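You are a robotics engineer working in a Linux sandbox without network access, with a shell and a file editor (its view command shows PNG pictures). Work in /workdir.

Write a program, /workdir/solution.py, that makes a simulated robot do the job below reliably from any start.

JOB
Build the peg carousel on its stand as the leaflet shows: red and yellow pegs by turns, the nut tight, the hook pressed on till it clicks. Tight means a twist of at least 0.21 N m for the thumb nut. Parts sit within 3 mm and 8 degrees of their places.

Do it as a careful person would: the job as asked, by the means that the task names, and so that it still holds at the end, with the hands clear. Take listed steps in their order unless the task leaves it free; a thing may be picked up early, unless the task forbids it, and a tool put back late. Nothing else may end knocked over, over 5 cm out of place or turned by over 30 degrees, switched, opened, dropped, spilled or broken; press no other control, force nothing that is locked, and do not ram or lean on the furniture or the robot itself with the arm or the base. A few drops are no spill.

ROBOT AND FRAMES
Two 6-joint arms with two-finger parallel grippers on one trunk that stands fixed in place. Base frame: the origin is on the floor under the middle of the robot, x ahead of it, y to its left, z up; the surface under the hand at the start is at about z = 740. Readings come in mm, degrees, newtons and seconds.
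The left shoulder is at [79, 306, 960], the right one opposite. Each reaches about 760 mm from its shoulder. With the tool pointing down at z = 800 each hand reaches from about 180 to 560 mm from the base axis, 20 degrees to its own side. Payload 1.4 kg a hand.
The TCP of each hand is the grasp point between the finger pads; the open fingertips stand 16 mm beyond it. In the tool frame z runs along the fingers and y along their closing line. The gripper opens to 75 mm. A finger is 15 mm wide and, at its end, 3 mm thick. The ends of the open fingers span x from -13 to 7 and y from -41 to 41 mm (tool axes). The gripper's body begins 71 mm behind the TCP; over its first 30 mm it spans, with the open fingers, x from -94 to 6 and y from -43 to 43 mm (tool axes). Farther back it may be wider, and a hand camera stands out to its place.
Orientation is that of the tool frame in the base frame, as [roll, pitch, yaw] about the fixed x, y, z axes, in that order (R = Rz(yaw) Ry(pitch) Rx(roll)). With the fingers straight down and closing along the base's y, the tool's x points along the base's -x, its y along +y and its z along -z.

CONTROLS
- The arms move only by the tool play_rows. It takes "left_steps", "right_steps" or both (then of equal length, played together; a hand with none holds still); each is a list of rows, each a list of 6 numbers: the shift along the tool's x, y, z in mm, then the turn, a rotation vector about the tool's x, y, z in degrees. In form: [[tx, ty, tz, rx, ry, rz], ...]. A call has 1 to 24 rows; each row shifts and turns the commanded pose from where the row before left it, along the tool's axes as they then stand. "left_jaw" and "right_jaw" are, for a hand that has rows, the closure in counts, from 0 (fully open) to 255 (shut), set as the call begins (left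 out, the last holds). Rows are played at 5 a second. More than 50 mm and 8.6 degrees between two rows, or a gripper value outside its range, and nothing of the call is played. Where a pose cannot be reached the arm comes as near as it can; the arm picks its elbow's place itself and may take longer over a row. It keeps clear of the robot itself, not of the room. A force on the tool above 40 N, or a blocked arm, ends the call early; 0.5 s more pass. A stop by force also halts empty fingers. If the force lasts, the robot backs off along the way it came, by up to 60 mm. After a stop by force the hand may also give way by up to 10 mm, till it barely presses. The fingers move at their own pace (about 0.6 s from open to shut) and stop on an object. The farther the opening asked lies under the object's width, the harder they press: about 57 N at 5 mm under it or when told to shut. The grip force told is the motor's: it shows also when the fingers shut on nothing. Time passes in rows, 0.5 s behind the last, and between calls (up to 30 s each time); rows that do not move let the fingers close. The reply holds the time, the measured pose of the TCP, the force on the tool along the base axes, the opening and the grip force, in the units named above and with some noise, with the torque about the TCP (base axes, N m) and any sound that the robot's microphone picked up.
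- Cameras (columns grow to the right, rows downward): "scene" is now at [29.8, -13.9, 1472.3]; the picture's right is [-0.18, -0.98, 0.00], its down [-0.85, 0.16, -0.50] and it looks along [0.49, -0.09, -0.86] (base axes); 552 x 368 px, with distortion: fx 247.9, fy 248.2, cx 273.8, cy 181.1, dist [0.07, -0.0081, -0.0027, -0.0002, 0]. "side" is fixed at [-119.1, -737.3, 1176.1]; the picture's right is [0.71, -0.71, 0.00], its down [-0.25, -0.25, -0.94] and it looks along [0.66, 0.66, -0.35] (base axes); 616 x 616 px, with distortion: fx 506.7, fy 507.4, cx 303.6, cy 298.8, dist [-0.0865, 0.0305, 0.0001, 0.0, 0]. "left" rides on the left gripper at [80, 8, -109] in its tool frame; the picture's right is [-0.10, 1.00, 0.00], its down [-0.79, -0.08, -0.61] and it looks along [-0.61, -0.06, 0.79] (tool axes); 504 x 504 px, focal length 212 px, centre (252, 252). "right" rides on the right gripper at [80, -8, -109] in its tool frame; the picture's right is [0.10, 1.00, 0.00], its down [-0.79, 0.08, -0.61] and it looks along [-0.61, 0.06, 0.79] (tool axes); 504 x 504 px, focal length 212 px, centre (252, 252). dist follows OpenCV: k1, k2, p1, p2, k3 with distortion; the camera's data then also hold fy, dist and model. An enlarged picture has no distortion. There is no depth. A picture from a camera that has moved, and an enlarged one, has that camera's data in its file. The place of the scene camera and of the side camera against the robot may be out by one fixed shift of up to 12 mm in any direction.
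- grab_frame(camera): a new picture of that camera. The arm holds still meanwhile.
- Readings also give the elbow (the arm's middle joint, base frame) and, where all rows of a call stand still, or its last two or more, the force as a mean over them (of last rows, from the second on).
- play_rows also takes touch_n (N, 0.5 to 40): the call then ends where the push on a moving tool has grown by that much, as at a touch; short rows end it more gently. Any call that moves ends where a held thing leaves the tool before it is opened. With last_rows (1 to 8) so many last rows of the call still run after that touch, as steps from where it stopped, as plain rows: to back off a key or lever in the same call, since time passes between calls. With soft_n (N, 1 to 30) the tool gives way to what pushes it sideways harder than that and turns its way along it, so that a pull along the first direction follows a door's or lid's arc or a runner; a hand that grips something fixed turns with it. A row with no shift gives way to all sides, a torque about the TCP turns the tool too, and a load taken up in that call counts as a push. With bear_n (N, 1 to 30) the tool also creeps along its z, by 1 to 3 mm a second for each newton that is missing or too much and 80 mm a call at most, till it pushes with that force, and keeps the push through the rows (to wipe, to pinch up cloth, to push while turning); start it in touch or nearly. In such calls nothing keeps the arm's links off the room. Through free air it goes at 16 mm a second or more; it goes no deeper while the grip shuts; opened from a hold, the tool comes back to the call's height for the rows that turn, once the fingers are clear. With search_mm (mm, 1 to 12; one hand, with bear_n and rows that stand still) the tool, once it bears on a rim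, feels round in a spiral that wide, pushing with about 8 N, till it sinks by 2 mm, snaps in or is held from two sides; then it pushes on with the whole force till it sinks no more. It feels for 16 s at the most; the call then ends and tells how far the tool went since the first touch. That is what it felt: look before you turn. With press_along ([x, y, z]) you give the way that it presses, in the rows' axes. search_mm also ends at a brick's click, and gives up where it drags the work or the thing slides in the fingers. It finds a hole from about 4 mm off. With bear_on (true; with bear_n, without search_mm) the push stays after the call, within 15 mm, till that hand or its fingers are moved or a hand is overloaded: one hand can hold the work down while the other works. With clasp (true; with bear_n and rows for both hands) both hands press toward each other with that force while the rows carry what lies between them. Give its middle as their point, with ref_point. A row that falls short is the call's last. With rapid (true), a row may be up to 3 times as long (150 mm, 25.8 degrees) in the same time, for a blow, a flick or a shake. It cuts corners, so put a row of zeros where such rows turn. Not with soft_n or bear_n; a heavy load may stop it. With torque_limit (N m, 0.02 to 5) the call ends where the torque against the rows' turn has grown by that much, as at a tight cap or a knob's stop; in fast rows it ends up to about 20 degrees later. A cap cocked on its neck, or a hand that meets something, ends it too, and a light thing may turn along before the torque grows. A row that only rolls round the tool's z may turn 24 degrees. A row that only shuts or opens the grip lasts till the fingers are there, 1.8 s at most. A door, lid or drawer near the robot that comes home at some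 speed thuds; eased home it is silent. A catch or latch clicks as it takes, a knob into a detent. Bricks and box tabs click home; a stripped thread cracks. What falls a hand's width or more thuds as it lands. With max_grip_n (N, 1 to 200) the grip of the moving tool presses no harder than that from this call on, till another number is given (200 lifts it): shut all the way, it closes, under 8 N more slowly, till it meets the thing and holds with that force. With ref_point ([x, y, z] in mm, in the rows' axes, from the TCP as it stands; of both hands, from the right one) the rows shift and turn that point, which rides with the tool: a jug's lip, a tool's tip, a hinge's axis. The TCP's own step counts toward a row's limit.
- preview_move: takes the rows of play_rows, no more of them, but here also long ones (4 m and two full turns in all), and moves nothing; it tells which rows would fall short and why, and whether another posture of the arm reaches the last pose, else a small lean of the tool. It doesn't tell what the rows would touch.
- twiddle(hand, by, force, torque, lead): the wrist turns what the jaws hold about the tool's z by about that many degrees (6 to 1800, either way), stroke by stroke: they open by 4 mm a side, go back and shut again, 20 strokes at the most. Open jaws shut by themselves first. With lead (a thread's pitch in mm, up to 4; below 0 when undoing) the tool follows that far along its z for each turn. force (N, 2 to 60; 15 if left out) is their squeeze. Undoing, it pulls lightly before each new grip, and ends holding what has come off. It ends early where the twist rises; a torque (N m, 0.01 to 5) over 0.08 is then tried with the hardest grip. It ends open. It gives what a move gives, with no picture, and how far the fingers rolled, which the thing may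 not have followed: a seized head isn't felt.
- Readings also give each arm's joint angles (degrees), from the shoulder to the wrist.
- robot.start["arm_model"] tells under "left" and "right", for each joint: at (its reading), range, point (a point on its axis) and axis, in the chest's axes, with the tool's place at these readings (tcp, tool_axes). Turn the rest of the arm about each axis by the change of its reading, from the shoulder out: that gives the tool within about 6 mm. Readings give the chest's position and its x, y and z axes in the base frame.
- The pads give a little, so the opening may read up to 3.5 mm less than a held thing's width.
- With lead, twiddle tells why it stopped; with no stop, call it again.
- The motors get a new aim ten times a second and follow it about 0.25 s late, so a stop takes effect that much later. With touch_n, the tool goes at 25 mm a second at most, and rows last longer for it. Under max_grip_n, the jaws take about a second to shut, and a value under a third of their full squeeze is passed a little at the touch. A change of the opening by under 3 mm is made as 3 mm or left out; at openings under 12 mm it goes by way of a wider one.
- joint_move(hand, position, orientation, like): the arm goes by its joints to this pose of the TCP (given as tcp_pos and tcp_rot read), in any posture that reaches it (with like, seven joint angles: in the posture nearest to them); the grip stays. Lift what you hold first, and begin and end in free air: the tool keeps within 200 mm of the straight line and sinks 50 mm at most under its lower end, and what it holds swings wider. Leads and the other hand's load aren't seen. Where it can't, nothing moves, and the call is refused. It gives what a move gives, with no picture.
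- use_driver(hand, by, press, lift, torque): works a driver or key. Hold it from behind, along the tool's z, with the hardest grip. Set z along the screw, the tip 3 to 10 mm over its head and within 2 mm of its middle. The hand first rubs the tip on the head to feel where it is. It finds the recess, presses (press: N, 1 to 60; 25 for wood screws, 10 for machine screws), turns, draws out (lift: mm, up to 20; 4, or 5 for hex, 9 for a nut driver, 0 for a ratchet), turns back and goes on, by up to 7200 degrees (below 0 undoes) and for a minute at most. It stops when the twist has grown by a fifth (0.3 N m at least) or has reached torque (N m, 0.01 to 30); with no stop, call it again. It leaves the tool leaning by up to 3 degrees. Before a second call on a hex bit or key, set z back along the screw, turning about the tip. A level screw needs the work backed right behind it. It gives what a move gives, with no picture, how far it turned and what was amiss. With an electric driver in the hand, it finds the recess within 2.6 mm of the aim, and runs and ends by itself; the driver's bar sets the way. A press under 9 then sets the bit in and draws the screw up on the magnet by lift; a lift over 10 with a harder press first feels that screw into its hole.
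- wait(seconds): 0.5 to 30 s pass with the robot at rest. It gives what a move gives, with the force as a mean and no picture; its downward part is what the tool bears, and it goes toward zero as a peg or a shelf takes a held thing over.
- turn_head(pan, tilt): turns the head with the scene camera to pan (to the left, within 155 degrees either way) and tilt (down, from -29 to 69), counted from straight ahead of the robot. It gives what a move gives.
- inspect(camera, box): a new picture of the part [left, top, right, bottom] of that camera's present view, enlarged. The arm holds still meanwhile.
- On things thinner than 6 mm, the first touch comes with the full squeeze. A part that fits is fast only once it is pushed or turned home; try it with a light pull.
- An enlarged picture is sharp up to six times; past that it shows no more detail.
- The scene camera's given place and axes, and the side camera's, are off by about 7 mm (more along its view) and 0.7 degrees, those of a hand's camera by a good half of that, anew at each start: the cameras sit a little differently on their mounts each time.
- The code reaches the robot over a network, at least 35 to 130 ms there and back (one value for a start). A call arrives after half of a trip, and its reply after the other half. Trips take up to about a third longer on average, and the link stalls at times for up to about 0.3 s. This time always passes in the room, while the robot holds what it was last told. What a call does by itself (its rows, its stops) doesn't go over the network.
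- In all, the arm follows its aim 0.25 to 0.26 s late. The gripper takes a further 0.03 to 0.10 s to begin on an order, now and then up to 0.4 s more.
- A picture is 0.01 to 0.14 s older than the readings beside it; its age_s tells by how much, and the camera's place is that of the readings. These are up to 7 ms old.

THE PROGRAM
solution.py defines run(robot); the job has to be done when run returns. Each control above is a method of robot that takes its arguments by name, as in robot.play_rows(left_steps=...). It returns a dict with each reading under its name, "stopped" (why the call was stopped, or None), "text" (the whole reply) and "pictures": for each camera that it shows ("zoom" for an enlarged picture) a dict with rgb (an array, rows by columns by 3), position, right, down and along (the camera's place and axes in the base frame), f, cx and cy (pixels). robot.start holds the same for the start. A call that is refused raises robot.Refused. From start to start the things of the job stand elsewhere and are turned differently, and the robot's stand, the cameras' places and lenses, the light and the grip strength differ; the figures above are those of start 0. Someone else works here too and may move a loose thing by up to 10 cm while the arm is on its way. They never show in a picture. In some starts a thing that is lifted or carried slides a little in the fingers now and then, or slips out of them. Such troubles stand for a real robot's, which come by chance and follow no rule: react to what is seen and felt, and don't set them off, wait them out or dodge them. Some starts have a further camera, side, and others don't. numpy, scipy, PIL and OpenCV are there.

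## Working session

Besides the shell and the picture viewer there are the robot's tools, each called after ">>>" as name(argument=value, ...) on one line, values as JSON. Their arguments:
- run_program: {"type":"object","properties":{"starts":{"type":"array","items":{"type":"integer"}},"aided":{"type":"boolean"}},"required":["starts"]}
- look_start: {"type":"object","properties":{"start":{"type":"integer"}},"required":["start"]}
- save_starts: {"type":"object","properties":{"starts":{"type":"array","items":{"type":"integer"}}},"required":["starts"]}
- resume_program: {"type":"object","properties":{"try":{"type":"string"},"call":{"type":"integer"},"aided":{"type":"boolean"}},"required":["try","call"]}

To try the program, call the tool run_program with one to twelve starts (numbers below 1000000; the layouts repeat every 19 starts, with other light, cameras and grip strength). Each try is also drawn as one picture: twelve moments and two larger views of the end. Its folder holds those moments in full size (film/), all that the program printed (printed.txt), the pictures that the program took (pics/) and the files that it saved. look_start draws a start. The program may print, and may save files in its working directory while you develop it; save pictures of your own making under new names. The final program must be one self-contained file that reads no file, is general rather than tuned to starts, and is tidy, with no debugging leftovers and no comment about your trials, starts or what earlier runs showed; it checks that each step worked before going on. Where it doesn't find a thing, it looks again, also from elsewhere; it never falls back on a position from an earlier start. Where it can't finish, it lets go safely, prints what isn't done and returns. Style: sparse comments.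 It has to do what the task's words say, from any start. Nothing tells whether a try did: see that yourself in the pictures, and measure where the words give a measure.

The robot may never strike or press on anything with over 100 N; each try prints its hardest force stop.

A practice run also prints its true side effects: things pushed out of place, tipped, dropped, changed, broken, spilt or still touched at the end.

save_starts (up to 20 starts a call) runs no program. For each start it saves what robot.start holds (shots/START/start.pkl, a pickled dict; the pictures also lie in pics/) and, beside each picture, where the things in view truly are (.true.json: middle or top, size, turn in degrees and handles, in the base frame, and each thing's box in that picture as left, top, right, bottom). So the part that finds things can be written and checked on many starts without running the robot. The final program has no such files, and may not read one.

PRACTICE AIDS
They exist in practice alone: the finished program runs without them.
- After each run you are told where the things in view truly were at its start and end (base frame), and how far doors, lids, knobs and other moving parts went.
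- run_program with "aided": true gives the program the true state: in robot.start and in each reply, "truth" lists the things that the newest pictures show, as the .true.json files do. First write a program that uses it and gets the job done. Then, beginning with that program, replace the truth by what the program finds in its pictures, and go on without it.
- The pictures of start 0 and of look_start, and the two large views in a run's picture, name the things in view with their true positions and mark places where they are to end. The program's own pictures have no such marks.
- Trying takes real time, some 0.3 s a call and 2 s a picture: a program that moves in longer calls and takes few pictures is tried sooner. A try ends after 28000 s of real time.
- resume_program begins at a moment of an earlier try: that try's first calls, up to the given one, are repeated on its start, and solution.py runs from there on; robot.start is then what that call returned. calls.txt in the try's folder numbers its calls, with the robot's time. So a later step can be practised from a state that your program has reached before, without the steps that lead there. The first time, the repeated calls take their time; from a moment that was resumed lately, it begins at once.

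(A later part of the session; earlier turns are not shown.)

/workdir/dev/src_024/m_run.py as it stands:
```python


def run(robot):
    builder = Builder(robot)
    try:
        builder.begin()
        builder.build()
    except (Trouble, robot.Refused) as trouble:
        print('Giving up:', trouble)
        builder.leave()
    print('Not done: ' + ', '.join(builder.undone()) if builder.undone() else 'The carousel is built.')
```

```bash
cd /workdir; cat src/l_job.py src/m_run.py
```

```text
# ---------------------------------------------------------------- the job

class Builder(Fitter):
    """Decides what to do next, till the carousel stands."""

    def open_places(self, kinds):
        filled = [p.place for p in self.world.parts]
        return [place for kind in kinds for place in PLACES[kind] if place not in filled]

    def seats(self, part):
        """The open seats for a part. The far arms go in first, as the near ones would be in the hand's way."""
        places = self.open_places([part.kind])
        if part.kind == 'arm':
            places = [p for p in places if abs(wrap(p[1])) == min(abs(wrap(a)) for _, a in places)]
        return [(place, T) for place in places for T in PLACES[part.kind][place]]

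    def plan(self, part, aside=False, holder=None):
        goals = np.array([self.seat(*seat) for seat in self.seats(part)])
        t = time.process_time()  #DBG
        leg = Route(self.planner, part, goals, holder).first_leg(aside)
        note('plan', part.kind, 'held' if holder else part.centre.round(), 'aside' * aside, leg.hand, leg.action, '%.1f' % leg.cost, 'cpu %.1f' % (time.process_time() - t))  #DBG
        return leg

    def lay(self, arm, target):
        """Put the held part on the mat or hang it in the rack. Returns whether it was let go."""
        if arm.held.kind in PEGS and hanging(target):
            drop = target[2, 3] - RACK_TOP
            return self.fit(arm, None, shifted(target, -drop * EZ), drop)
        return self.put_down(arm, target)

    def move(self, part, leg, aside=False):
        """Take a part up and bring it to its place, or to a spot from where it gets there more easily."""
        if not self.pick(part, leg):
            return
        arm, self.world.slack = self.arms[leg.hand], min(part.moves // 4, 2)
        for _ in range(7):
            leg = self.plan(part, aside, arm)
            if leg.cost == NEVER or leg.action == 'take':
                break
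            if leg.action == 'pass':
                arm = self.hand_over(arm, leg)
            elif self.lay(arm, leg.target) if leg.action == 'stop' else self.fit(arm, *self.seats(part)[leg.target], leg.detail):
                return
        raise Trouble(f'no way on with a {part.kind}')

    def perched(self, part):
        """Whether a part may fall: a peg that hangs by a corner of its head on the rack, or what teeters on the mat's rim."""
        x, y, z = part.centre
        if part.kind in PEGS and 29 < z < 46 and by_rack(part.centre, 27):
            return min(abs(x - slot) for slot in RACK_X) > 8
        inside = min(x - MAT_X[0], MAT_X[1] - x, MAT_Y[1] - abs(y))
        return part.kind != 'cover' and inside < 4 and z < 20 and apply(part.T, part.shape.corners)[:, 2].min() > TABLE_Z / 2

    def shut_in(self, part):
        """Whether the growing carousel would make a part hard to get at."""
        if np.hypot(*part.centre[:2]) > 260:
            return False
        cloud = self.world.cloud(part)
        now, later = (self.planner.takes(part, near).min() for near in (cloud, np.r_[cloud, CAROUSELS[part.kind]]))
        return later > (now + 0.5 if part.kind == 'arm' else max(now + 1.0, 3.2))

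    def make_room(self):
        """Move a part that is badly off where it is. Returns whether there was one."""
        loose = sorted((p for p in self.world.loose() if p.moves < 3), key=lambda p: p.centre[0])
        for test, slack in ((self.perched, 0), (self.perched, 1), (self.perched, 2), (self.shut_in, 0)):
            self.world.slack = slack
            for part in filter(test, loose):
                leg = self.plan(part, part.kind != 'arm')
                if leg.cost < NEVER:
                    self.move(part, leg, part.kind != 'arm')
                    return True
        return False

    def free(self, part):
        """Help a part that can't be taken: put a neighbour aside or slide it. Returns whether anything was tried."""
        near = [p for p in self.world.loose() if p is not part and np.linalg.norm(p.centre - part.centre) < 170]
        near.sort(key=lambda p: np.linalg.norm(p.centre - part.centre))
        for n, other in enumerate(near[:4]):
            if self.planner.takes(part, self.world.cloud(part, *near[:n + 1])).min() < NEVER:
                leg = self.plan(other, aside=True)
                if leg.cost < NEVER:
                    self.move(other, leg, aside=True)
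                    return True
        way = plan_slide(self.planner, part)
        if way:
            self.slide(part, *way)
        return bool(way)

    def step(self):
        """The kinds of part whose turn it is, or None."""
        slack = [p.kind for p in self.world.parts if p.place and p.kind in ('nut', 'hook') and not p.fast]
        return next((step for step in STEPS if self.open_places(step) or step[0] in slack), None)

    def advance(self, step):
        """Do the next thing for a step."""
        if not self.open_places(step):
            part = next(p for p in self.world.parts if p.kind in step and p.place)
            if part.kind == 'nut':
                return self.tighten(part)
            part.place = None
        if step == STEPS[0] and self.make_room():
            return
        due = [p for p in self.world.loose() if p.kind in step and self.open_places([p.kind])]
        if not due:
            missing = [kind for kind in step if self.open_places([kind])]
            if not self.search(missing):
                raise Trouble(f'a {missing[0]} part is not found')
            return
        for slack in range(min(min(p.moves for p in due) // 4, 2), 4):
            self.world.slack = slack
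            if self.move_easiest(due) or any(self.free(part) for part in due):
                return
        self.world.slack = 0
        for part in due:
            arm = self.peek(part.centre)
            if arm:
                self.examine(arm, part)
        raise Trouble(f'a {due[0].kind} is out of reach')

    def move_easiest(self, parts):
        """Move one of some parts toward its place. Returns whether there was a way."""
        best = (Leg(), None)
        for part in sorted(parts, key=lambda p: self.planner.takes(p, self.world.cloud(p)).min()):
            best = min(best, (self.plan(part), part), key=lambda b: b[0].cost)
            if best[0].cost < 3.5:
                break
        if best[1]:
            self.move(best[1], best[0])
        return bool(best[1])

    def clear(self):
        """Get the hands free and away from the work."""
        for arm in self.arms.values():
            if arm.held and arm.width < 3:
                arm.held = None
            if arm.held and self.caught(arm.held.kind, arm.load()):
                arm.held.fast = arm.held.kind == 'hook'
                self.release(arm, arm.load(), (arm.held.kind, 0))
            if self.room(arm, arm.q[None])[0] < 10:
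                if arm.squeeze > 2 and not arm.held:
                    arm.jaw(min(arm.width + 12, 75))
                for path in self.escapes(arm, arm.q)[:1]:
                    with contextlib.suppress(Trouble):
                        arm.follow(path[1:])
        for arm in self.arms.values():
            if arm.held:
                leg = self.plan(arm.held, True, arm)
                if not self.lay(arm, leg.target if leg.action == 'stop' else self.planner.lowest(arm)):
                    raise Trouble('a part could not be put down')

    def undone(self):
        if self.world is None:
            return ['nothing is built']
        missing = [f'{len(self.open_places([kind]))} x {kind} not in place' for kind in SHAPES if self.open_places([kind])]
        return missing + [f'{p.kind} not fast' for p in self.world.parts if p.kind in ('nut', 'hook') and p.place and not p.fast]

    def build(self):
        """Work till a look at the whole shows the job done."""
        troubles, troubled, checked = 0, False, STEPS[0]
        for _ in range(200):
            save_state(self)  #DBG
            self.world.slack = 0
            try:
                step = self.step()
                if troubled or (step != checked and step in (STEPS[1], PEGS, None)):
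                    self.clear()
                    self.survey()
                    troubled, checked = False, self.step()
                elif step:
                    self.advance(step)
                    self.streak = 0
                else:
                    return
            except self.mishaps as trouble:  #DBG
                note('TROUBLE', trouble, '' if isinstance(trouble, Trouble) else traceback.format_exc())  #DBG
#FIN            except self.mishaps:
                troubled, troubles, self.streak = True, troubles + 1, self.streak + 1
                if troubles > 40 or self.streak > 14:
                    raise
        raise Trouble('the work does not come to an end')

    def leave(self):
        """Put down what is held and take the hands away, as far as that goes."""
        for _ in range(3 * bool(self.world)):
            with contextlib.suppress(*self.mishaps):
                self.clear()
        for arm in self.arms.values():
            with contextlib.suppress(*self.mishaps):
                if arm.held:
                    self.set_down(arm)
                if self.world:
                    self.park(arm)

    def set_down(self, arm):
        """Lower the held part onto whatever is under it and let go."""
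        arm.line(shifted(arm.tool(), -EZ * apply(arm.load(), arm.held.shape.corners)[:, 2].min()), step=4, free=False, touch_n=8)
        self.release(arm, arm.load())


def run(robot):
    builder = Builder(robot)
    try:
        builder.begin()
        builder.build()
    except builder.mishaps as trouble:
        print('Giving up:', trouble)
        builder.leave()
    print('Not done: ' + ', '.join(builder.undone()) if builder.undone() else 'The carousel is built.')
```

```bash
cd /workdir; cat src/g_room.py src/h_plan.py; cat dev/q18.py dev/q14.py dev/t4.py
```

```text
# ---------------------------------------------------------------- room to move

class Field:
    """The distance to some convex pieces, kept on a grid."""

    def __init__(self, solids, step, reach=22.0):
        self.step = step
        self.low = np.min([s.low for s in solids], 0) - reach - step
        self.size = ((np.max([s.high for s in solids], 0) + reach + step - self.low) / step).astype(int) + 2
        self.grid = np.full(self.size, reach, np.float32)
        for s in solids:
            a, b = self.cell(s.low - reach), self.cell(s.high + reach) + 1
            P = np.moveaxis(np.mgrid[a[0]:b[0], a[1]:b[1], a[2]:b[2]], 0, -1) * step + self.low
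            part = self.grid[a[0]:b[0], a[1]:b[1], a[2]:b[2]]
            np.minimum(part, [s.depth(layer) for layer in P], out=part)
        self.grid[self.grid >= reach] = 99

    def cell(self, P):
        return np.clip((P - self.low.astype(np.float32)) / np.float32(self.step) + 0.5, 0, self.size - 1.0).astype(np.int32)

    def at(self, P):
        i = self.cell(P)
        return self.grid[i[..., 0], i[..., 1], i[..., 2]]


def skin(solids, spacing):
    """Points spread over the edges and faces of convex pieces."""
    edges, faces = [], []
    for s in solids:
        for i, j, *_ in s.edges:
            edges.append(np.linspace(s.points[i], s.points[j], int(np.linalg.norm(s.points[i] - s.points[j]) / spacing * 2) + 2))
        P = np.stack(np.meshgrid(*(np.arange(a + spacing / 2, b, 1.5 * spacing) for a, b in zip(s.low, s.high))), -1).reshape(-1, 3)
        out = P @ s.planes[:, :3].T + s.planes[:, 3]
        near = np.flatnonzero((out.max(1) < 0) & (out.max(1) > -1.5 * spacing))
        faces.append(P[near] - out[near].max(1)[:, None] * s.planes[out[near].argmax(1), :3])
    P = np.concatenate([s.points for s in solids] + edges + faces)
    return P[np.unique(np.floor(P / spacing), axis=0, return_index=True)[1]]


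FINGER_FIELD, BODY_FIELD = Field(FINGERS[1].solids, 1.0), Field(PALM.solids + CAMERA.solids, 3.0, 30.0)
SIGHT = Solid(np.r_[block((12, 18), (-5, 5), (-30, -22)), block((72, 78), (-5, 5), (-150, -105))], PLAIN)
SIGHT_FIELD = Field([SIGHT], 3.0, 6.0)
FIELDS = {kind: Field(shape.solids, 1.0, 16.0) for kind, shape in SHAPES.items()}
SKINS = {shape: skin(shape.solids, 3.5 if shape in (STAND, HUB) else 2.5) for shape in (STAND, HUB, *SHAPES.values())}
FINGER_SKIN, BODY_SKIN = skin(FINGERS[1].solids, 4.0), skin(PALM.solids + CAMERA.solids, 10.0)
FINGER_CORNERS, BODY_CORNERS = FINGERS[1].corners, np.r_[PALM.corners, CAMERA.corners]
PLATFORM, MAST = block((-100, 155), (-440, 440), (700, 895)), Solid(block((-100, 45), (-90, 90), (895, 1400)), PLAIN)
BODY_MARGIN = 5.0


def both_fingers(P, opening):
    P = P + np.multiply.outer(np.asarray(opening, float) / 2, EY)[..., None, :]
    return np.concatenate([P, P * [1, -1, 1]], -2)


def least(field, T, cloud, corners, fold=None):
    """For each pose of a field, its least distance to a cloud of points (x, y, z, margin)."""
    if not len(T):
        return np.zeros(0)
    span = apply(T, corners).reshape(-1, 3)
    cloud = cloud[((cloud[:, :3] > span.min(0) - 25) & (cloud[:, :3] < span.max(0) + 25)).all(1)].astype(np.float32)
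    room, back = np.full(len(T), 99.0), inv(T).astype(np.float32)
    if len(cloud):
        chunk = max(1, 200000 // len(cloud))
        for n in range(0, len(T), chunk):
            P = cloud[:, :3] @ np.swapaxes(back[n:n + chunk, :3, :3], 1, 2) + back[n:n + chunk, None, :3, 3]
            if fold is not None:
                P[..., 1] = np.abs(P[..., 1]) - fold[n:n + chunk, None]
            room[n:n + chunk] = (field.at(P) - cloud[:, 3]).min(1)
    return room


def gripper_room(T, opening, cloud):
    """The gripper's least distance to a cloud, for each of its poses."""
    half = np.broadcast_to(np.asarray(opening, np.float32) / 2, len(T))
    return np.minimum(least(FINGER_FIELD, T, cloud, both_fingers(FINGER_CORNERS, 2 * half.max(initial=0)), half),
                      least(BODY_FIELD, T, cloud[::2], BODY_CORNERS) - BODY_MARGIN)


def part_room(kind, T, cloud):
    return least(FIELDS[kind], T, cloud, block(*zip(SHAPES[kind].low, SHAPES[kind].high)))


def floor_room(T, opening):
    """The gripper's height over the mat or the table."""
    P = np.concatenate([apply(T, both_fingers(FINGER_CORNERS, np.broadcast_to(opening, len(T)))),
                        apply(T, BODY_CORNERS) - BODY_MARGIN * EZ], 1)
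    return (P[..., 2] - floor_height(P)).min(1)


def marked(P, margin=0.0):
    return np.c_[P, np.full(len(P), margin)]


def cloud_of(bodies, margin=0.0):
    return marked(np.concatenate([apply(T, SKINS[shape]) for shape, T in bodies]), margin)


def gripper_cloud(T, opening):
    return np.r_[marked(apply(T, both_fingers(FINGER_SKIN, opening)), 1.0), marked(apply(T, BODY_SKIN), 5.0)]


class World:
    """What is known of the things on the table, in the kit frame. slack is how much less room than usual will do."""

    def __init__(self, kit, clutter):
        self.parts, self.hub, self.slack = [], STILL.copy(), 0
        self.standing = [apply(kit, solid.points) for solid in clutter] + [PLATFORM]
        self.move_kit(kit)

    def move_kit(self, kit):
        """Take the kit to have this pose in the base frame."""
        self.kit, self.clutter = kit, [Solid(apply(inv(kit), points), PLAIN) for points in self.standing]
        rim = np.concatenate([np.linspace(a, b, 120) for a, b in zip(*(np.roll(rectangle(MAT_X, MAT_Y, 0), n, 0) for n in (0, 1)))])
        self.fixed = np.r_[cloud_of([(STAND, STILL)]), marked(rim, -1.0), marked(skin(self.clutter, 12.0), 8.0)]

    def bodies(self, *without):
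        return [(STAND, STILL), (HUB, self.hub)] + [p.body for p in self.parts if p not in without and p.T is not None]

    def loose(self):
        return [p for p in self.parts if not p.place and p.T is not None]

    def built(self):
        return self.bodies(*self.loose())

    def cloud(self, *without):
        loose = [cloud_of([p.body], 0.0 if p.place else 1.5) for p in self.parts if p not in without and p.T is not None]
        return np.concatenate([self.fixed, cloud_of([(HUB, self.hub)])] + loose) - [0, 0, 0, self.slack]

    def fitting_cloud(self, part):
        """The cloud round a part that is being fitted. Fingertips may graze what an arm comes to lie on."""
        cloud = self.cloud(part)
        cloud[:, 3] -= (part.kind == 'arm') * (np.abs(cloud[:, 2] - HUB_TOP) < 4)
        return cloud

    def move_hub(self, T):
        for p in self.parts:
            if p.place:
                p.T = T @ inv(self.hub) @ p.T
        self.hub = T

    def wrist_room(self, hand, q):
        """The room that the wrist's motors and the forearm have from large things."""
        P = link_points(hand, q)[..., :5, :].reshape(-1, 3)
        room = [MAST.depth(P)] + [s.depth(apply(inv(self.kit), P)) for s in self.clutter]
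        return np.min(room, 0).reshape(*q.shape[:-1], 5).min(-1) - 45


# ---------------------------------------------------------------- grasps and places

LOOK_BACK, NOTHING, NEVER = 55.0, np.zeros((0, 4)), np.inf
DOWN = np.diag([-1.0, 1, -1])
# A sure grasp will do to fit a part, an interim one only to move it, and in a rough one the part turns as the fingers close.
SURE, INTERIM, ROUGH = range(3)
PAD = np.stack(np.meshgrid(np.linspace(-1, 1, 9), np.linspace(-1, 1, 9)), -1).reshape(-1, 2)


def grip_patches(kind):
    """Where a part can be pinched: middle, closing axis, width, long axis, half sizes, a good pad area, cost, grade."""
    around = rot(EZ, np.arange(0.0, 180, 15)) @ EX
    if kind == 'arm':
        return ([((x, 0, 5.8), axis, width, EX, (18, 5.2), 170, abs(x - 36) / 100, grade)
                 for x in (8, 16, 24, 36, 48, 62) for axis, width, grade in ((EY, 12, SURE), (EZ, 11.6, INTERIM))]
                + [((94.5, 0, 4), EY, 21.6, EX, (13, 3.6), 110, 0.7, INTERIM), ((0, 0, -5.5), EY, 7.8, EX, (7, 4), 70, 1.0, INTERIM)]
                + [((0, 0, z), EX, 15.4, EY, (3.5, 9.8 + z), 42, 1.2, INTERIM) for z in (-5.5, -7.2)]
                + [((94.5, y, 4), EZ, 8, EX, (13, 2.4), 55, 0.9, INTERIM) for y in (-8.4, 8.4)]
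                + [((x, 0, 5.8), rot(EX, a) @ EY, 16.2, EX, (18, 1.5), 40, 1.0, ROUGH)
                   for x in (14, 36, 60) for a in (18, 28, 38, 52, 62, 72, -18, -28, -38, -52, -62, -72)])
    if kind == 'cover':
        return [((0, 0, 9.3), axis, 30, EZ, (6, 3), 55, 0, SURE) for axis in around]
    if kind == 'nut':
        return ([((0, 0, 5.4), axis, 29, EZ, (5.3, 3), 50, 0, SURE) for axis in around]
                + [((0, 0, 5.4), EZ, 10.7, EX, (10, 10), 100, 0.5, INTERIM)])
    if kind == 'hook':
        spokes = rot(EX, np.array([-12.5, 12.5, 37.5, 62.5, 87.5, 112.5, 137.5, 162.5, 187.5])) @ EY
        return ([((0, 0, 9), axis, 20, EZ, (8.5, 3), 70, 0, SURE) for axis in around]
                + [((0, 0, 74), EX, 7.3, EY, (8, 3), 80, 0.3, SURE), ((0, 5, 34), EX, 7.3, EZ, (9, 4), 80, 0.6, SURE)]
                + [(55.1 * EZ + 19.4 * s, s, 7.6, np.cross(EX, s), (4, 2), 30, 0.9, INTERIM) for s in spokes]
                + [(55.1 * EZ, s, 46, np.cross(EX, s), (4, 2), 30, 0.8, INTERIM) for s in spokes[:2]])
    return [((0, 0, 7), EX, 17, EZ, (6, 9), 100, 0, SURE), ((0, 0, 7), EY, 21, EZ, (6, 7), 100, 0, SURE),
            ((0, 0, -16), EY, 10, EZ, (12, 8), 120, 0.4, INTERIM), ((0, 0, -36), EY, 10, EZ, (10, 6), 100, 0.5, INTERIM),
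            ((0, 0, -16), EX, 17, EZ, (12, 5), 100, 0.5, INTERIM), ((0, 0, -32), EX, 16, EZ, (8, 5), 90, 0.7, INTERIM)]


def backed(T, distance):
    return shifted(T, -np.asarray(distance, float)[..., None] * T[..., :3, 2])


def unlike(poses, T):
    """How far each of some tool poses is from another; 1 is clearly another grasp."""
    turn = (3 - np.einsum('nij,ij->n', poses[:, :3, :3], T[:3, :3])) / 0.3
    return np.sqrt(np.maximum(turn, 0) + (np.linalg.norm(poses[:, :3, 3] - T[:3, 3], axis=1) / 18) ** 2)


class Grasps:
    """Tool poses in a part's frame, each with the part's width there, a cost for a poor hold and a grade."""

    def __init__(self, T, width, cost, grade):
        self.T, self.width, self.cost, self.grade = T, width, cost, grade

    @classmethod
    def of(cls, kind):
        rows = []
        for middle, axis, width, long, half, good, cost, grade in grip_patches(kind):
            patch = middle + (PAD * half) @ [long, np.cross(axis, long)]
            for y in (axis, -axis):
                R = rot(y, np.arange(0, 360, 2.5 if kind == 'cover' else 7.5)) @ np.c_[np.cross(y, long), y, long]
                for depth in (1.5, 4.0, 7.0, 10.5):
                    T = pose(R, middle - R @ [1 - 0.3 * depth, 0, TIP - depth])
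                    P = apply(inv(T), patch)
                    inside = np.minimum(np.minimum(TIP - P[..., 2], 7 - P[..., 0]), P[..., 0] + 5 + 0.87 * (TIP - P[..., 2]))
                    share = ramp(inside, -0.5, 1.5).mean(1) * 4 * half[0] * half[1] / good
                    costs = np.where(share > 0.35, cost + 3 * np.maximum(1 - share, 0) ** 2, NEVER)
                    rows.append((T, np.full(len(T), float(width)), costs, np.full(len(T), grade)))
        grasps = cls(*map(np.concatenate, zip(*rows)))
        grasps, own = grasps[np.isfinite(grasps.cost)], marked(SKINS[SHAPES[kind]][::2])
        if kind == 'arm':
            own = np.r_[own, own[own[:, 0] > 79] - [4, 0, 0, 0]]
        for back, extra in ((0, 0), (0, 8), (20, 8), (40, 8)):
            grasps = grasps[gripper_room(backed(grasps.T, back), grasps.width + extra, own) > extra * 0.3 - 0.8]
        return grasps

    def __getitem__(self, k):
        return Grasps(self.T[k], self.width[k], self.cost[k], self.grade[k])

    def __len__(self):
        return len(self.cost)

    def with_grip(self, T, width, grade):
        """These grasps and, as the last, one as it has turned out."""
        return Grasps(np.r_[self.T, [T]], np.r_[self.width, width], np.r_[self.cost, 9.0], np.r_[self.grade, grade])

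    def varied(self, costs, count):
        """Hands and grasps that are cheap and unlike each other."""
        costs = costs.copy()
        for _ in range(count):
            h, g = np.unravel_index(costs.argmin(), costs.shape)
            if not np.isfinite(costs[h, g]):
                return
            yield h, g
            costs[h, unlike(self.T, self.T[g]) < 1] = NEVER


GRASPS = {kind: Grasps.of(kind) for kind in SHAPES if kind != 'yellow'}
GRASPS['yellow'] = GRASPS['red']


def places(kind):
    """The places of a kind of part on the hub: a name and the poses that count as the same."""
    def spun(p, step, phase=0):
        return pose(rot(EZ, np.arange(0.0, 360, step) + phase), p)

    if kind == 'arm':
        return {('arm', a): spun(rot(EZ, a) @ [SOCKET_RADIUS, 0, HUB_TOP], 360, a) for a in SPOKES}
    if kind in PEGS:
        return {(kind, a): spun(rot(EZ, a) @ [EYE_RADIUS, 0, HUB_TOP + 8], 180, a) for a in SPOKES[kind == 'yellow'::2]}
    return {(kind, 0): spun([0, 0, STACK[kind]], 20)}


PEGS = ('red', 'yellow')
STEPS = (('arm',), ('cover',), ('nut',), ('hook',), PEGS)
EYE_RADIUS, STACK = 122.7, {'cover': 73.1, 'nut': 88.4, 'hook': 101.3}
HOVER = {'arm': 22.0, 'red': 64.0, 'yellow': 64.0, 'cover': 50.0, 'nut': 35.0, 'hook': 26.0}
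PLACES = {kind: places(kind) for kind in SHAPES}
# A peg may slide the last bit into its eye by itself.
DROPS = {kind: (0.0, 5.0, 11.0) if kind in PEGS else (0.0,) for kind in SHAPES}


def carousel(kind):
    """The cloud of what may be built by the time a kind of part has its turn."""
    last = next(n for n, step in enumerate(STEPS) if kind in step)
    kinds = [k for step in STEPS[:last + 1] for k in step if k != kind or len(PLACES[k]) > 1]
    return cloud_of([(SHAPES[k], poses[0]) for k in kinds for poses in PLACES[k].values()], 1.0)


CAROUSELS = {kind: carousel(kind) for kind in SHAPES}
exec(open('/workdir/dev/lib.py').read())
for d in sorted(glob.glob('/workdir/runs/03[012]_start*')):
    v,b=getview(d,1);sol=find_clutter(v);st=pickle.load(open(sorted(glob.glob(d+'/state*'))[0],'rb'))
    old=st['clutter'][0]
    per=[(k,apply(T,sh.centre).round().astype(int).tolist()) for sh,T in b for k in SHAPES if SHAPES[k] is sh and Builder.perched(None,Part(k,T))]
    print(d[-11:],'L%d'%(int(d.split('start')[1])%19),len(sol),'%.0f'%np.abs(sol[0].points-old).max(),per)
exec(open('/workdir/dev/t4.py').read().split("if __name__")[0])
w=loaded(rundir(sys.argv[1],int(sys.argv[2])),int(sys.argv[3]));P=w.planner
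print('kit',w.rig.kit[:3,3]);[print(s.points.round()) for s in w.world.clutter[:1]]
for part in w.world.loose():
  if part.kind=='arm':
    print(part.centre,part.T.round(2),[ (apply(X,part.shape.centre).round(),X[2,:3].round(2)) for X in part.rivals],sep='\n')
    G=GRASPS['arm'];cloud=w.world.cloud(part);T=part.T@G.T
    down=T[:,2,2]<-0.15
    for h in HANDS:
        m=w.arms[h].joints(T)[1]>2
        r=np.full(len(T),NEVER);r[down]=P.reach(h,T[down],30);ok=np.isfinite(r)
        fl=floor_room(T,G.width+9)
        print(h,'down',down.sum(),'ik',(m&down).sum(),'reach',ok.sum(),'floor',(ok&(fl>0.1)).sum())
        k=np.flatnonzero(ok)
        if not len(k): continue
        room=np.minimum(gripper_room(T[k],G.width[k]+9,cloud),gripper_room(T[k],G.width[k],cloud))
        for i in np.argsort(-np.minimum(room,2*fl[k]+1))[:8]:
            X=T[k[i]][None];wd=G.width[k[i]]
            print('   ',G.T[k[i],:3,3].round(1),'z',X[0,:3,2],'y',X[0,:3,1],'w %.0f gr %d cost %.1f %.1f floor %.1f room %.1f'%(wd,G.grade[k[i]],G.cost[k[i]],r[k[i]],fl[k[i]],room[i]),'stand %.1f'%gripper_room(X,wd+9,cloud_of([(STAND,STILL)]))[0],'clut %.1f'%gripper_room(X,wd+9,marked(skin(w.world.clutter,12.),8))[0])
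exec(open('/workdir/dev/lib.py').read())
_n=note
exec(open('/workdir/dev/xp.py').read().replace("Rig.call = _counted",""))
def note(*a,**k): print(*a)
def loaded(d,n):
    return load_state(Builder,None,pickle.load(open(f'{d}/state{n:04d}.pkl','rb')))
if __name__=='__main__':
  w=loaded(rundir(1,24),int(sys.argv[1]))
  part=[p for p in w.world.parts if p.place][-1]
  for arm in w.arms.values():
    points=apply(part.T,SKINS[part.shape][::20])
    rays = POSTS @ arm.mount[:3, :3] @ GAZE
    n = np.repeat(np.flatnonzero((rays[:, 2] < -0.22) & (rays[:, 2] > -0.75)), 3)
    rays, distance = rays[n], np.resize([280.0, 360, 450], len(n))
    eyes = points.mean(0) - rays * distance[:, None]
    q, margin = arm.joints(pose(POSTS[n], eyes - POSTS[n] @ arm.mount[:3, 3]))
    links = link_points(arm.hand, q)[:, 2:]
    a=margin>6;b=a&((links[..., 0] > 230) | (np.abs(links[..., 1]) > 280)).all(1)
    print(arm.hand,arm.q,len(n),a.sum(),b.sum())
    Q=q[b];T=arm.tool(Q);other=w.other(arm)
    cloud=np.r_[w.world.cloud(),gripper_cloud(other.tool(),other.width)]
    apart = np.linalg.norm(link_points(arm.hand, Q)[:, :, None] - link_points(other.hand, other.q), axis=-1).min((1, 2))
    for name,r in dict(g=gripper_room(T, arm.width, cloud), f=floor_room(T, arm.width), w=w.world.wrist_room(arm.hand, Q), a=(apart - 120) / 2).items(): print('  ',name,(r>19).sum(),np.percentile(r,[10,50,90]) if len(r) else '')
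```

```bash
cd /workdir; cat src/h_route.py
```

```text
# ---------------------------------------------------------------- plans

HOP, PASS, DETOUR, HAND_GAP, RACK_DROP = 1.3, 1.4, 6.0, 5.0, 8.0
OPENINGS = (20.0, 9.0)
COMPASS = rot(EZ, np.arange(0, 360, 22.5)) @ EX
EXITS = np.r_[[EZ], unit(COMPASS + 1.7 * EZ), unit(COMPASS + 0.7 * EZ), unit(COMPASS + 0.15 * EZ)]
STABLE = {'arm': [0], 'red': [1, 2], 'yellow': [1, 2], 'cover': [0], 'nut': [0], 'hook': [1, 2]}
SLANTS = [rot(EY, tilt) @ DOWN @ rot(EZ, roll) for tilt in range(0, 76, 15) for roll in range(0, 360 if tilt else 1, 20)]
SLOTS = np.array([pose(rot(EZ, yaw), [x, y, RACK_TOP]) for x in RACK_X for y in range(-330, -205, 15) for yaw in (90.0, 270.0)])


def hanging(T):
    return (T[..., 2, 3] > RACK_TOP - 3) & (T[..., 2, 3] < RACK_TOP + RACK_DROP + 1) & (T[..., 2, 2] > 0.9)


def steady(kind, T):
    """Whether a part stays as it is when it is let go on the mat."""
    return (T[..., 2, :3] @ np.array([rest[2, :3] for rest, _ in RESTS[kind]]).T).max(-1) > 0.99


class Leg:
    """What a hand does next with a part: fit it, stop with it on the mat, pass it on, or just take it and see."""

    def __init__(self, cost=NEVER, h=0, g=0, action='take', target=None, detail=None):
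        self.cost, self.hand, self.g, self.action, self.target, self.detail = cost, HANDS[h], g, action, target, detail

    def __lt__(self, other):
        return self.cost < other.cost


class Planner:
    """Judges tool poses by the arms' reach, by the room round them and by what has failed there."""

    def __init__(self, arms, world):
        self.arms, self.world, self.rng, self.failed = arms, world, np.random.default_rng(0), {hand: [] for hand in HANDS}

    def reach(self, hand, T, rise=0.0):
        """The cost of a hand's posture at tool poses, also when backed off and lifted."""
        cost = sum((1.2 * (unlike(T, X) < 1) for X in self.failed[hand]), np.zeros(len(T)))
        for X, weight in ((T, 1.0), (backed(T, LOOK_BACK), 0.2), (shifted(T, rise * EZ), 0.5)):
            k = np.flatnonzero(np.isfinite(cost))
            q, margin = self.arms[hand].joints(X[k])
            strain = 1.2 * np.exp(-np.maximum(margin, 0) / 8) + 0.5 * np.exp((26 - np.maximum(q[:, 2], 26)) / 20)
            cost[k] += np.where(margin > 2, weight * strain, NEVER)
            if X is T:
                cost += 0.1 * (q[:, 5] / 90) ** 2 + 0.6 * (1 + T[:, 2, 2])
                fine = np.isfinite(cost)
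                cost[fine] += np.where(self.world.wrist_room(hand, q[fine]) > 10, 0, NEVER)
        return cost

    def access(self, T, width, cloud):
        """The cost of the tight spots on the way to tool poses, and the opening to come with."""
        cost, opening = np.full(len(T), NEVER), width + OPENINGS[0]
        shut = np.minimum(gripper_room(T, width, cloud), 8.0)
        for extra, price in zip(OPENINGS, (0, 0.35)):
            room = np.minimum((floor_room(T, width + extra) + self.world.slack) * 2 + 1, shut)
            for back in (0, 8, 20, 36, LOOK_BACK):
                todo = np.flatnonzero((room > 1.2) & (cost > price + 0.1))
                if len(todo):
                    room[todo] = np.minimum(room[todo], gripper_room(backed(T[todo], back), width[todo] + extra, cloud))
            new = np.where((room > 1.2) & (cost > price + 0.1), price + 1.5 * ((8 - room) / 7) ** 2, NEVER)
            cost, opening = np.minimum(cost, new), np.where(new < cost, width + extra, opening)
        fine = np.flatnonzero(np.isfinite(cost))
        if len(fine):
            cost[fine] += 0.7 * (least(SIGHT_FIELD, T[fine], cloud[::2], SIGHT.points) < 0)
        return cost, opening

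    def exits(self, part, cloud):
        """The shifts that take a lying part clear without catching on anything, the steepest first."""
        steps, found = np.arange(0, 76, 5.0), []
        for way in EXITS:
            room = part_room(part.kind, shifted(np.array([part.T] * len(steps)), steps[:, None] * way), cloud)
            clear = (room > 8) & (steps >= 30)
            end = clear.argmax() if clear.any() else len(steps) - 1
            if room[:end + 1].min() > min(room[0], 1.0) - 1.7 and room[end] > 3:
                found.append(way * steps[end])
                if way[2] == 1 or len(found) == 4:
                    break
        return found

    def lifts(self, part, T, width, cloud):
        """For each tool pose, the shift that takes the part clear, or zeros."""
        lifts = np.zeros((len(T), 3))
        for way in self.exits(part, cloud):
            k = np.flatnonzero(~lifts.any(1))
            for share in (0.3, 0.6, 1.0):
                k = k[gripper_room(shifted(T[k], share * way), width[k], cloud) > 0.5]
            lifts[k] = way
        return lifts

    def takes(self, part, cloud):
        """For each hand and grasp, the cost of taking a part up."""
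        grasps = GRASPS[part.kind]
        cost = Stops(self, grasps, part.T[None], 30, cloud).checked(0) + grasps.cost
        g = np.flatnonzero(np.isfinite(cost).any(0))
        T = part.T @ grasps.T[g]
        lifts = self.lifts(part, T, grasps.width[g], cloud)
        for h, hand in enumerate(HANDS):
            cost[h, g[~lifts.any(1) | (self.arms[hand].joints(shifted(T, lifts))[1] < 1)]] = NEVER
        return cost

    def spots(self, part, rests, cloud, count=100):
        """Free places on the mat or in the rack where a part may be put down, and a cost for each."""
        rng, n = self.rng, 1500
        T = pose(rot(EZ, rng.uniform(0, 360, n)), np.c_[rng.uniform(-170, 110, n), rng.uniform(-370, 370, n), np.zeros(n)])
        T = T @ np.array(rests)[np.arange(n) % len(rests)]
        T = np.concatenate([part.spots[~hanging(part.spots)], T])
        P = apply(T, block(*zip(part.shape.low, part.shape.high)))
        T = T[(floor_height(P - 8 * EX) == 0).all(1) & (floor_height(P) == 0).all(1) & (np.linalg.norm(P[..., :2], axis=2).min(1) > 105)]
        T = T[part_room(part.kind, T, cloud) > 12][:count]
        others = [p for p in self.world.loose() if p is not part]
        if part.kind in PEGS:
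            slots = SLOTS[part_room(part.kind, SLOTS, cloud_of([(HUB, STILL)] + [p.body for p in others])) > 10]
            T = np.r_[slots, shifted(slots[:len(slots) * (part.T is None)], RACK_DROP * EZ), T]
        apart = np.linalg.norm(apply(T, part.shape.centre)[:, None] - np.array([p.centre for p in others] + [ORIGIN]), axis=2)
        crowd = np.exp(-(apart / 70) ** 2).sum(1)
        return T, np.where(hanging(T), 0.3 * crowd + (T[:, 2, 3] - RACK_TOP) / 10, 1.5 * crowd + 2.0 * ~steady(part.kind, T))

    def lowest(self, arm):
        """Where a hand can let go of its part, whichever way up, with the least fall."""
        part, cloud = arm.held, self.world.cloud()
        rests = np.array([resting(part.kind, R @ arm.grip[:3, :3].T) for R in SLANTS])
        rests = shifted(rests, np.maximum(0.5 - floor_room(rests @ arm.grip, arm.width + OPENINGS[1]), 0)[:, None] * EZ)
        T, cost = self.spots(part, rests[~hanging(rests)], cloud, 500)
        cost += self.reach(arm.hand, T @ arm.grip, 30) + apply(T, part.shape.centre)[:, 2] / 12
        k = np.argsort(cost)[:120]
        cost = cost[k] + self.access(T[k] @ arm.grip, np.full(len(k), arm.width), cloud)[0]
        if not cost.min() < NEVER:
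            raise Trouble(f'there is no place for a {part.kind}')
        return T[k[cost.argmin()]]

    def meeting(self, left, right, cloud):
        """The cost and the pose of a part in the air at which both hands have it by these grasps."""
        wrists = unit(apply(left, -TOOL_OFFSET) - apply(right, -TOOL_OFFSET))
        ways = [unit([x, 1, z]) for x in (-0.5, 0, 0.5) for z in (-0.45, 0, 0.45)]
        R = np.concatenate([rot(way, np.arange(0.0, 360, 15)) @ swing(wrists, way) for way in ways])
        middle = apply(inv(self.world.kit), ORIGIN)[1]
        spots = np.array([[x, middle + y, z] for x in (-135, -70) for y in (-70, 0, 70) for z in (120, 170, 235)])
        X = pose(R, spots[:, None] - R @ (left[:3, 3] + right[:3, 3]) / 2).reshape(-1, 4, 4)
        cost = 0.3 * self.reach('left', X @ left) + 0.3 * self.reach('right', X @ right) + np.repeat(spots[:, 2] - 120, len(R)) / 250
        best = np.argsort(cost)[:150]
        best = best[np.isfinite(cost[best])]
        best = best[arms_apart('left', *(self.arms[hand].joints(X[best] @ T)[0] for hand, T in zip(HANDS, (left, right)))) > 8]
        for T in (left, backed(left, LOOK_BACK), right, backed(right, LOOK_BACK)):
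            best = best[np.minimum(gripper_room(X[best] @ T, 50, cloud), floor_room(X[best] @ T, 50)) > 16]
        return (cost[best[0]], X[best[0]]) if len(best) else (NEVER, None)


class Stops:
    """The cost of each hand and grasp at some poses of a part. Obstacles are looked at only when asked for."""

    def __init__(self, planner, grasps, poses, rise, cloud, wanted=True):
        self.planner, self.grasps, self.poses, self.cloud = planner, grasps, poses, cloud
        self.cost = np.full((len(poses), 2, len(grasps)), NEVER, np.float32)
        self.known = np.zeros((len(poses), len(grasps)), bool)
        n, g = np.nonzero((poses[:, 2, :3] @ grasps.T[:, :3, 2].T < -0.15) & wanted)
        T = poses[n] @ grasps.T[g]
        for h, hand in enumerate(HANDS):
            self.cost[n, h, g] = planner.reach(hand, T, np.broadcast_to(rise, (len(poses), 1))[n])
        n, g = np.nonzero(np.isfinite(self.cost).any(1))
        low = floor_room(poses[n] @ grasps.T[g], grasps.width[g] + OPENINGS[1]) < 0.1 - planner.world.slack
        self.cost[n[low], :, g[low]] = NEVER

    def check(self, n, g):
        n, g = np.unique(np.c_[n, g][~self.known[n, g]], axis=0).T
        if len(n):
            self.cost[n, :, g] += self.planner.access(self.poses[n] @ self.grasps.T[g], self.grasps.width[g], self.cloud)[0][:, None]
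            self.known[n, g] = True

    def checked(self, n):
        g = np.flatnonzero(np.isfinite(self.cost[n]).any(0))
        self.check(np.full(len(g), n), g)
        return self.cost[n]

    def best(self, start):
        """The least total cost, with its pose, hand and grasp."""
        for _ in range(30):
            total = (self.cost + start).ravel()
            order = np.flatnonzero(np.isfinite(total))
            if not len(order):
                break
            order = order[np.argsort(total[order])]
            n, h, g = np.unravel_index(order, self.cost.shape)
            done = self.known[n, g]
            k = done.argmax()
            if done[k] and total[order[k]] < total[order[0]] + 0.15:
                return total[order[k]], n[k], h[k], g[k]
            self.check(n[~done][:80], g[~done][:80])
        total = np.where(self.known[:, None], self.cost + start, NEVER)
        return (total.min(), *np.unravel_index(total.argmin(), total.shape))


class Route:
    """The ways of taking a part, lying or held, to one of some goal poses."""

    def __init__(self, planner, part, goals, holder=None):
        self.planner, self.part, self.goals, self.grasps = planner, part, goals, GRASPS[part.kind]
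        self.cloud = planner.world.cloud(part)
        if holder:
            self.grasps = self.grasps.with_grip(backed(holder.grip, 1.0), holder.width + 1.5, min(holder.grade, INTERIM))
            start = np.full((2, len(self.grasps)), NEVER)
            start[HANDS.index(holder.hand), -1] = 0
        else:
            start = planner.takes(part, self.cloud)
        rough = np.where(self.grasps.grade == ROUGH, start, NEVER)
        self.unsure = Leg(rough.min() + HOP + 2.2 + 1.5 * part.moves, *np.unravel_index(rough.argmin(), rough.shape))
        self.start = np.where(self.grasps.grade == ROUGH, NEVER, start)
        self.end, self.backs, self.hop = None, {}, HOP + 0.25 * max(part.moves - bool(holder), 0)

    def first_leg(self, aside=False):
        """The first leg of the cheapest way. A part that goes aside is only put down where it can be had later."""
        if not np.isfinite(self.start).any():
            return self.unsure
        part = self.part
        if aside:
            self.cloud = np.r_[self.cloud, CAROUSELS[part.kind]]
        drops = np.tile(DROPS[part.kind], len(self.goals))[:, None]
        goals = shifted(np.repeat(self.goals, len(DROPS[part.kind]), 0), drops * EZ)
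        self.end = Stops(self.planner, self.grasps, goals, HOVER[part.kind] - drops, self.planner.world.fitting_cloud(part), self.grasps.grade == SURE)
        self.end.cost += drops[..., None] / 25
        if aside:
            return min(self.by_stop(NEVER, 0.0), self.unsure)
        cost, n, h, g = self.end.best(self.start)
        best = Leg(cost, h, g, 'fit', n // len(DROPS[part.kind]), drops[n, 0])
        if best.cost > self.start.min() + self.hop + 0.6:
            best = min(best, self.by_stop(best.cost, 0.8))
        if best.cost > self.start.min() + PASS + 0.9 and part.kind not in ('nut', 'cover'):
            best = min(best, self.by_passing(best.cost))
        return min(best, self.unsure)

    def by_stop(self, limit, rack_cost):
        grasps, start, part = self.grasps, self.start, self.part
        rests = [RESTS[part.kind][n][0] for n in STABLE[part.kind]]
        if part.kind == 'arm':
            rests.append(max((T for T, _ in RESTS['arm']), key=lambda T: T[2, :3] @ part.lay[2, :3]))
        if part.T is None and not steady(part.kind, part.lay):
            rests.append(resting(part.kind, part.lay[:3, :3]))
        spots, crowding = self.planner.spots(part, rests, self.cloud)
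        crowding += rack_cost * hanging(spots)
        detour = DETOUR * (1 + hanging(spots) * (rack_cost > 0))
        onward = self.end.cost.min(0) + grasps.cost
        sparse = (np.arange(len(grasps)) % 3 == 0) & (grasps.cost < 1.2) & (grasps.grade != ROUGH)
        wanted = np.isfinite(start).any(0) & (start.min(0) < start.min() + 2) | np.isfinite(onward).any(0) & sparse
        middle = Stops(self.planner, grasps, spots, np.where(hanging(spots), HOVER['red'], 30)[:, None], self.cloud, wanted)
        bound = (middle.cost + start).min((1, 2)) + self.hop + crowding
        bound += np.minimum((middle.cost + onward).min((1, 2)), detour + middle.cost.min((1, 2)))
        best, order = Leg(limit), np.argsort(bound)
        level = hanging(spots[order]) * (1 + (spots[order, 2, 3] > RACK_TOP + 3))
        for s in np.r_[order[level == 1][:4], order[level == 2][:4], order[level == 0][:10]]:
            if bound[s] < best.cost - 0.1:
                there = middle.checked(s)
                h, g = np.unravel_index((start + there).argmin(), there.shape)
                cost = start[h, g] + there[h, g] + self.hop + crowding[s] + min(self.end.best(there + grasps.cost)[0], detour[s] + there.min())
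                best = min(best, Leg(cost, h, g, 'stop', spots[s]))
        if best.action != 'stop':
            return Leg()
        part.spots = np.r_[[best.target], part.spots[:3]]
        return best

    def beside(self, g, wanted):
        """The cost of each wanted grasp while the other hand has the part by grasp g."""
        grasps, T = self.grasps, self.grasps.T[g]
        cost = np.full(len(grasps), NEVER)
        k = np.flatnonzero(wanted & (grasps.cost < 1.2) & (grasps.grade != ROUGH) & (grasps.T[:, :3, 2] @ T[:3, 2] < 0.45))
        k = k[::len(k) // 400 + 1]
        cloud = np.r_[gripper_cloud(T, grasps.width[g] + 6), gripper_cloud(backed(T, 25), grasps.width[g] + 12)[::3]]
        room = np.full(len(k), HAND_GAP + 10)
        for back in (0, 20, 45):
            todo = room > HAND_GAP
            room[todo] = np.minimum(room[todo], gripper_room(backed(grasps.T[k[todo]], back), grasps.width[k[todo]] + 14, cloud))
        cost[k] = np.where(room > HAND_GAP, grasps.cost[k] + ((HAND_GAP + 10 - room) / 10) ** 2, NEVER)
        return cost

    def handed_back(self, h):
        """For each grasp of the other hand, the cost of passing the part to hand h and fitting it."""
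        if h not in self.backs:
            grasps, mine = self.grasps, np.arange(2)[:, None] == h
            ends = grasps.varied(np.where(mine, self.end.cost.min(0) + grasps.cost, NEVER), 4)
            self.backs[h] = PASS + np.min([self.beside(g, True) + self.end.best(
                np.where(mine & (unlike(grasps.T, grasps.T[g]) < 0.5), grasps.cost, NEVER))[0] for _, g in ends], 0)
        return self.backs[h]

    def laid_down(self):
        """For each grasp, about the cost of laying the part down, taking it anew and fitting it."""
        grasps, flat = self.grasps, False
        for n in STABLE[self.part.kind]:
            T = RESTS[self.part.kind][n][0] @ grasps.T
            flat |= (T[:, 2, 2] < -0.8) & (floor_room(T, grasps.width + OPENINGS[1]) > 1)
        return np.where(flat, self.end.best(np.where(flat, grasps.cost, NEVER))[0] + self.hop + 1.5 + DETOUR * self.part.passed, NEVER)

    def by_passing(self, limit):
        """Hand the part over. The other hand then fits it, lays it down or hands it back."""
        grasps, best = self.grasps, Leg(limit)
        onward, laid = self.end.cost.min(0), self.laid_down()
        for h, g in grasps.varied(self.start, 7):
            base, there = self.start[h, g] + PASS, np.full(onward.shape, NEVER)
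            for then, least_cost in (('fit', onward[1 - h].min()), ('lay', laid.min()), ('pass', PASS + onward[h].min())):
                if base + least_cost > best.cost - 0.4:
                    continue
                rest = np.where(np.isfinite(onward[1 - h]), 0, NEVER) if then == 'fit' else laid if then == 'lay' else self.handed_back(h)
                there[1 - h] = self.beside(g, np.isfinite(rest)) + rest
                for _ in range(4):
                    cost, taker = self.end.best(there)[::3] if then == 'fit' else (there.min(), there[1 - h].argmin())
                    if base + cost >= best.cost:
                        break
                    effort, X = self.planner.meeting(*grasps.T[[g, taker] if h == 0 else [taker, g]], self.cloud)
                    best = min(best, Leg(base + cost + effort, h, g, 'pass', X, taker))
                    if effort < 0.8:
                        break
                    there[:, unlike(grasps.T, grasps.T[taker]) < 1] = NEVER
        return best if best.action == 'pass' else Leg()


# ---------------------------------------------------------------- sliding a part that can't be grasped

RUN_UP = 6.0
TIPS = both_fingers(rectangle((-5, 7), (0, 2.8), TIP), 0)
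LEANS = np.array([rot(EZ, way) @ rot(EY, -tilt) @ DOWN @ rot(EZ, roll) for tilt in (0, 14, 28, 42, 52, 59)
                  for way in range(0, 360 if tilt else 1, 15) for roll in range(0, 360, 30 if tilt else 15)])


def strokes(part):
    """Yields a point for the fingertips, a way, and the part's pose after each 5 mm of that way.

    The cover is drawn along by its top, any other part is pushed from behind."""
    P = apply(part.T, SKINS[part.shape])
    middle, inertia = P.mean(0), P[:, :2].var(0).sum()
    for way in COMPASS:
        if part.kind == 'cover':
            for touch in apply(part.T, np.r_[circle(10.5, 15.3, 4), circle(32, 3.2, 6)]):
                yield touch, way, shifted(np.array([part.T] * 27), np.arange(27)[:, None] * 5 * way)
            continue
        for aside in np.array([0, -1, 1, -2, 2, -3, 3, -4.5, 4.5, -6, 6]) * np.sqrt(inertia) / 4:
            across = (P - middle) @ np.cross(EZ, way) - aside
            near = P[np.abs(across) < 4]
            if len(near) and across.min() < -3 and across.max() > 3:
                touch, poses = middle + aside * np.cross(EZ, way) + ((near - middle) @ way).min() * way, [part.T]
                touch[2] = max(near[:, 2].min() + 1, floor_height(touch - RUN_UP * way) + 2.5, floor_height(touch) + 2.5)
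                while len(poses) < 23 and gap(poses[-1], part.T)[1] < 80:
                    at, centre = apply(poses[-1] @ inv(part.T), np.array([touch, middle]))
                    lever = (at - centre) * [1, 1, 0]
                    turn = np.degrees(np.cross(lever, 5 * way)[2] / (inertia + lever @ lever))
                    poses.append(shifted(turned(poses[-1], rot(EZ, turn), at), 5 * way))
                yield touch, way, np.array(poses)


def stroke_room(T, run_up, shift, cloud):
    """The room that shut fingers have as they come, make a stroke and leave, for each pose at the first touch."""
    room = np.full(len(T), 8.0)
    for X in ([backed(shifted(T, end), back) for back in (0, 15, 35, LOOK_BACK) for end in (run_up, shift)]
              + [shifted(T, share * shift) for share in np.arange(0, 1, 7 / np.linalg.norm(shift))]):
        k = np.flatnonzero(room > 2)
        if len(k):
            room[k] = np.minimum(room[k], np.minimum(gripper_room(X[k], 0, cloud), 4 * floor_room(X[k], 0)))
    return room


def finger_stroke(planner, part, touch, way, length, cloud):
    """The cheapest way for shut fingers to make a stroke: the cost, the hand and its pose at the first touch."""
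    pushing = part.kind != 'cover'
    tips = TIPS @ np.swapaxes(LEANS, 1, 2)
    share = np.exp(tips @ (way * pushing - EZ) / 1.5)[..., None]
    T = pose(LEANS, touch - np.c_[((share * tips).sum(1) / share.sum(1))[:, :2], tips[..., 2].min(1)])
    run_up, own, early = -RUN_UP * way if pushing else 3 * EZ, cloud_of([part.body]), np.zeros(len(T))
    # Fingers that reach over a part meet it with their flanks, before their tips would.
    for _ in range(4 * pushing):
        early += 3 * (gripper_room(shifted(T, run_up - early[:, None] * way), 0, own) < 2.5)
    T = shifted(T, -early[:, None] * way)
    start, end = shifted(T, run_up), shifted(T, way * length)
    cost = np.array([planner.reach(hand, start, 20) + 0.5 * planner.reach(hand, end, 20) for hand in HANDS]) + early / 10
    k = np.flatnonzero(np.isfinite(cost).any(0))
    for back in (0, 15):
        k = k[gripper_room(backed(start[k], back), 0, own) > 1.0]
    room = stroke_room(T[k], run_up, way * length, cloud)
    if not (room > 2).any():
        return NEVER, None, None
    cost = np.where(room > 2, cost[:, k] + (8 - room) / 6, NEVER)
    h, n = np.unravel_index(cost.argmin(), cost.shape)
    return cost[h, n], HANDS[h], T[k[n]]


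def plan_slide(planner, part):
    """How to slide a part to where it can be grasped: a hand, its pose at the first touch and a shift; or None."""
    cloud, own = planner.world.cloud(part), SKINS[part.shape][::3]
    snug = min(part_room(part.kind, part.T[None], cloud)[0], 2)
    options, ends, costs = [], [], []
    for touch, way, poses in strokes(part):
        P = apply(poses, own)
        height = (P[..., 2] - floor_height(P)).min(1)
        inside = (P[..., :2] > [MAT_X[0] - 5, WORK_Y[0] + 20]).all((1, 2)) & (P[..., :2] < [WORK_X[1], WORK_Y[1] - 20]).all((1, 2))
        rub = snug - part_room(part.kind, poses, cloud)
        for n in {min(n, len(poses) - 1) for n in (4, 7, 11, 18, 26)}:
            if inside[n] and height[:n + 1].min() > min(height[0], 0) - 2:
                options.append((touch, way, 5.0 * n))
                ends.append(shifted(poses[n], -max(height[n] - height[0], 0) * EZ))
                costs.append(n / 30 + gap(poses[n], part.T)[1] / 60 + 3.0 * (rub[:n + 1].max() > 1.5))
    if not ends:
        return None
    grasps = GRASPS[part.kind]
    grasps = grasps[planner.rng.permutation(len(grasps))[:800]]
    stops = Stops(planner, grasps, np.array(ends), 30, np.r_[cloud, CAROUSELS[part.kind]])
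    worth = grasps.cost + 2.0 * (grasps.grade == ROUGH)
    shoulders = apply(inv(planner.world.kit), np.array(list(ARM_BASE.values())))
    awkward = np.abs(np.linalg.norm(apply(np.array([part.T] + ends), part.shape.centre)[:, None, :2] - shoulders[:, :2], axis=2).min(1) - 450)
    hopeless = DETOUR + awkward[1:] / 50 - np.array([length for *_, length in options]) / 100
    hopeless[awkward[1:] > max(awkward[0], 90)] = NEVER
    bound = costs + np.minimum((stops.cost + worth).min((1, 2)), hopeless)
    best = (NEVER, None)
    for s in np.argsort(bound):
        if bound[s] >= best[0] - 0.5:
            break
        cost = costs[s] + min((stops.checked(s) + worth).min(), hopeless[s])
        if cost < best[0] - 0.5:
            touch, way, length = options[s]
            effort, hand, T = finger_stroke(planner, part, touch, way, length, cloud)
            best = min(best, (cost + effort, (hand, T, way * length)), key=lambda b: b[0])
    note('slide', part.kind, '%.1f' % best[0], best[1] and (best[1][0], best[1][1][:3, 2], apply(inv(part.T) @ best[1][1], TIP * EZ), best[1][2]))  #DBG
    return best[1]
```

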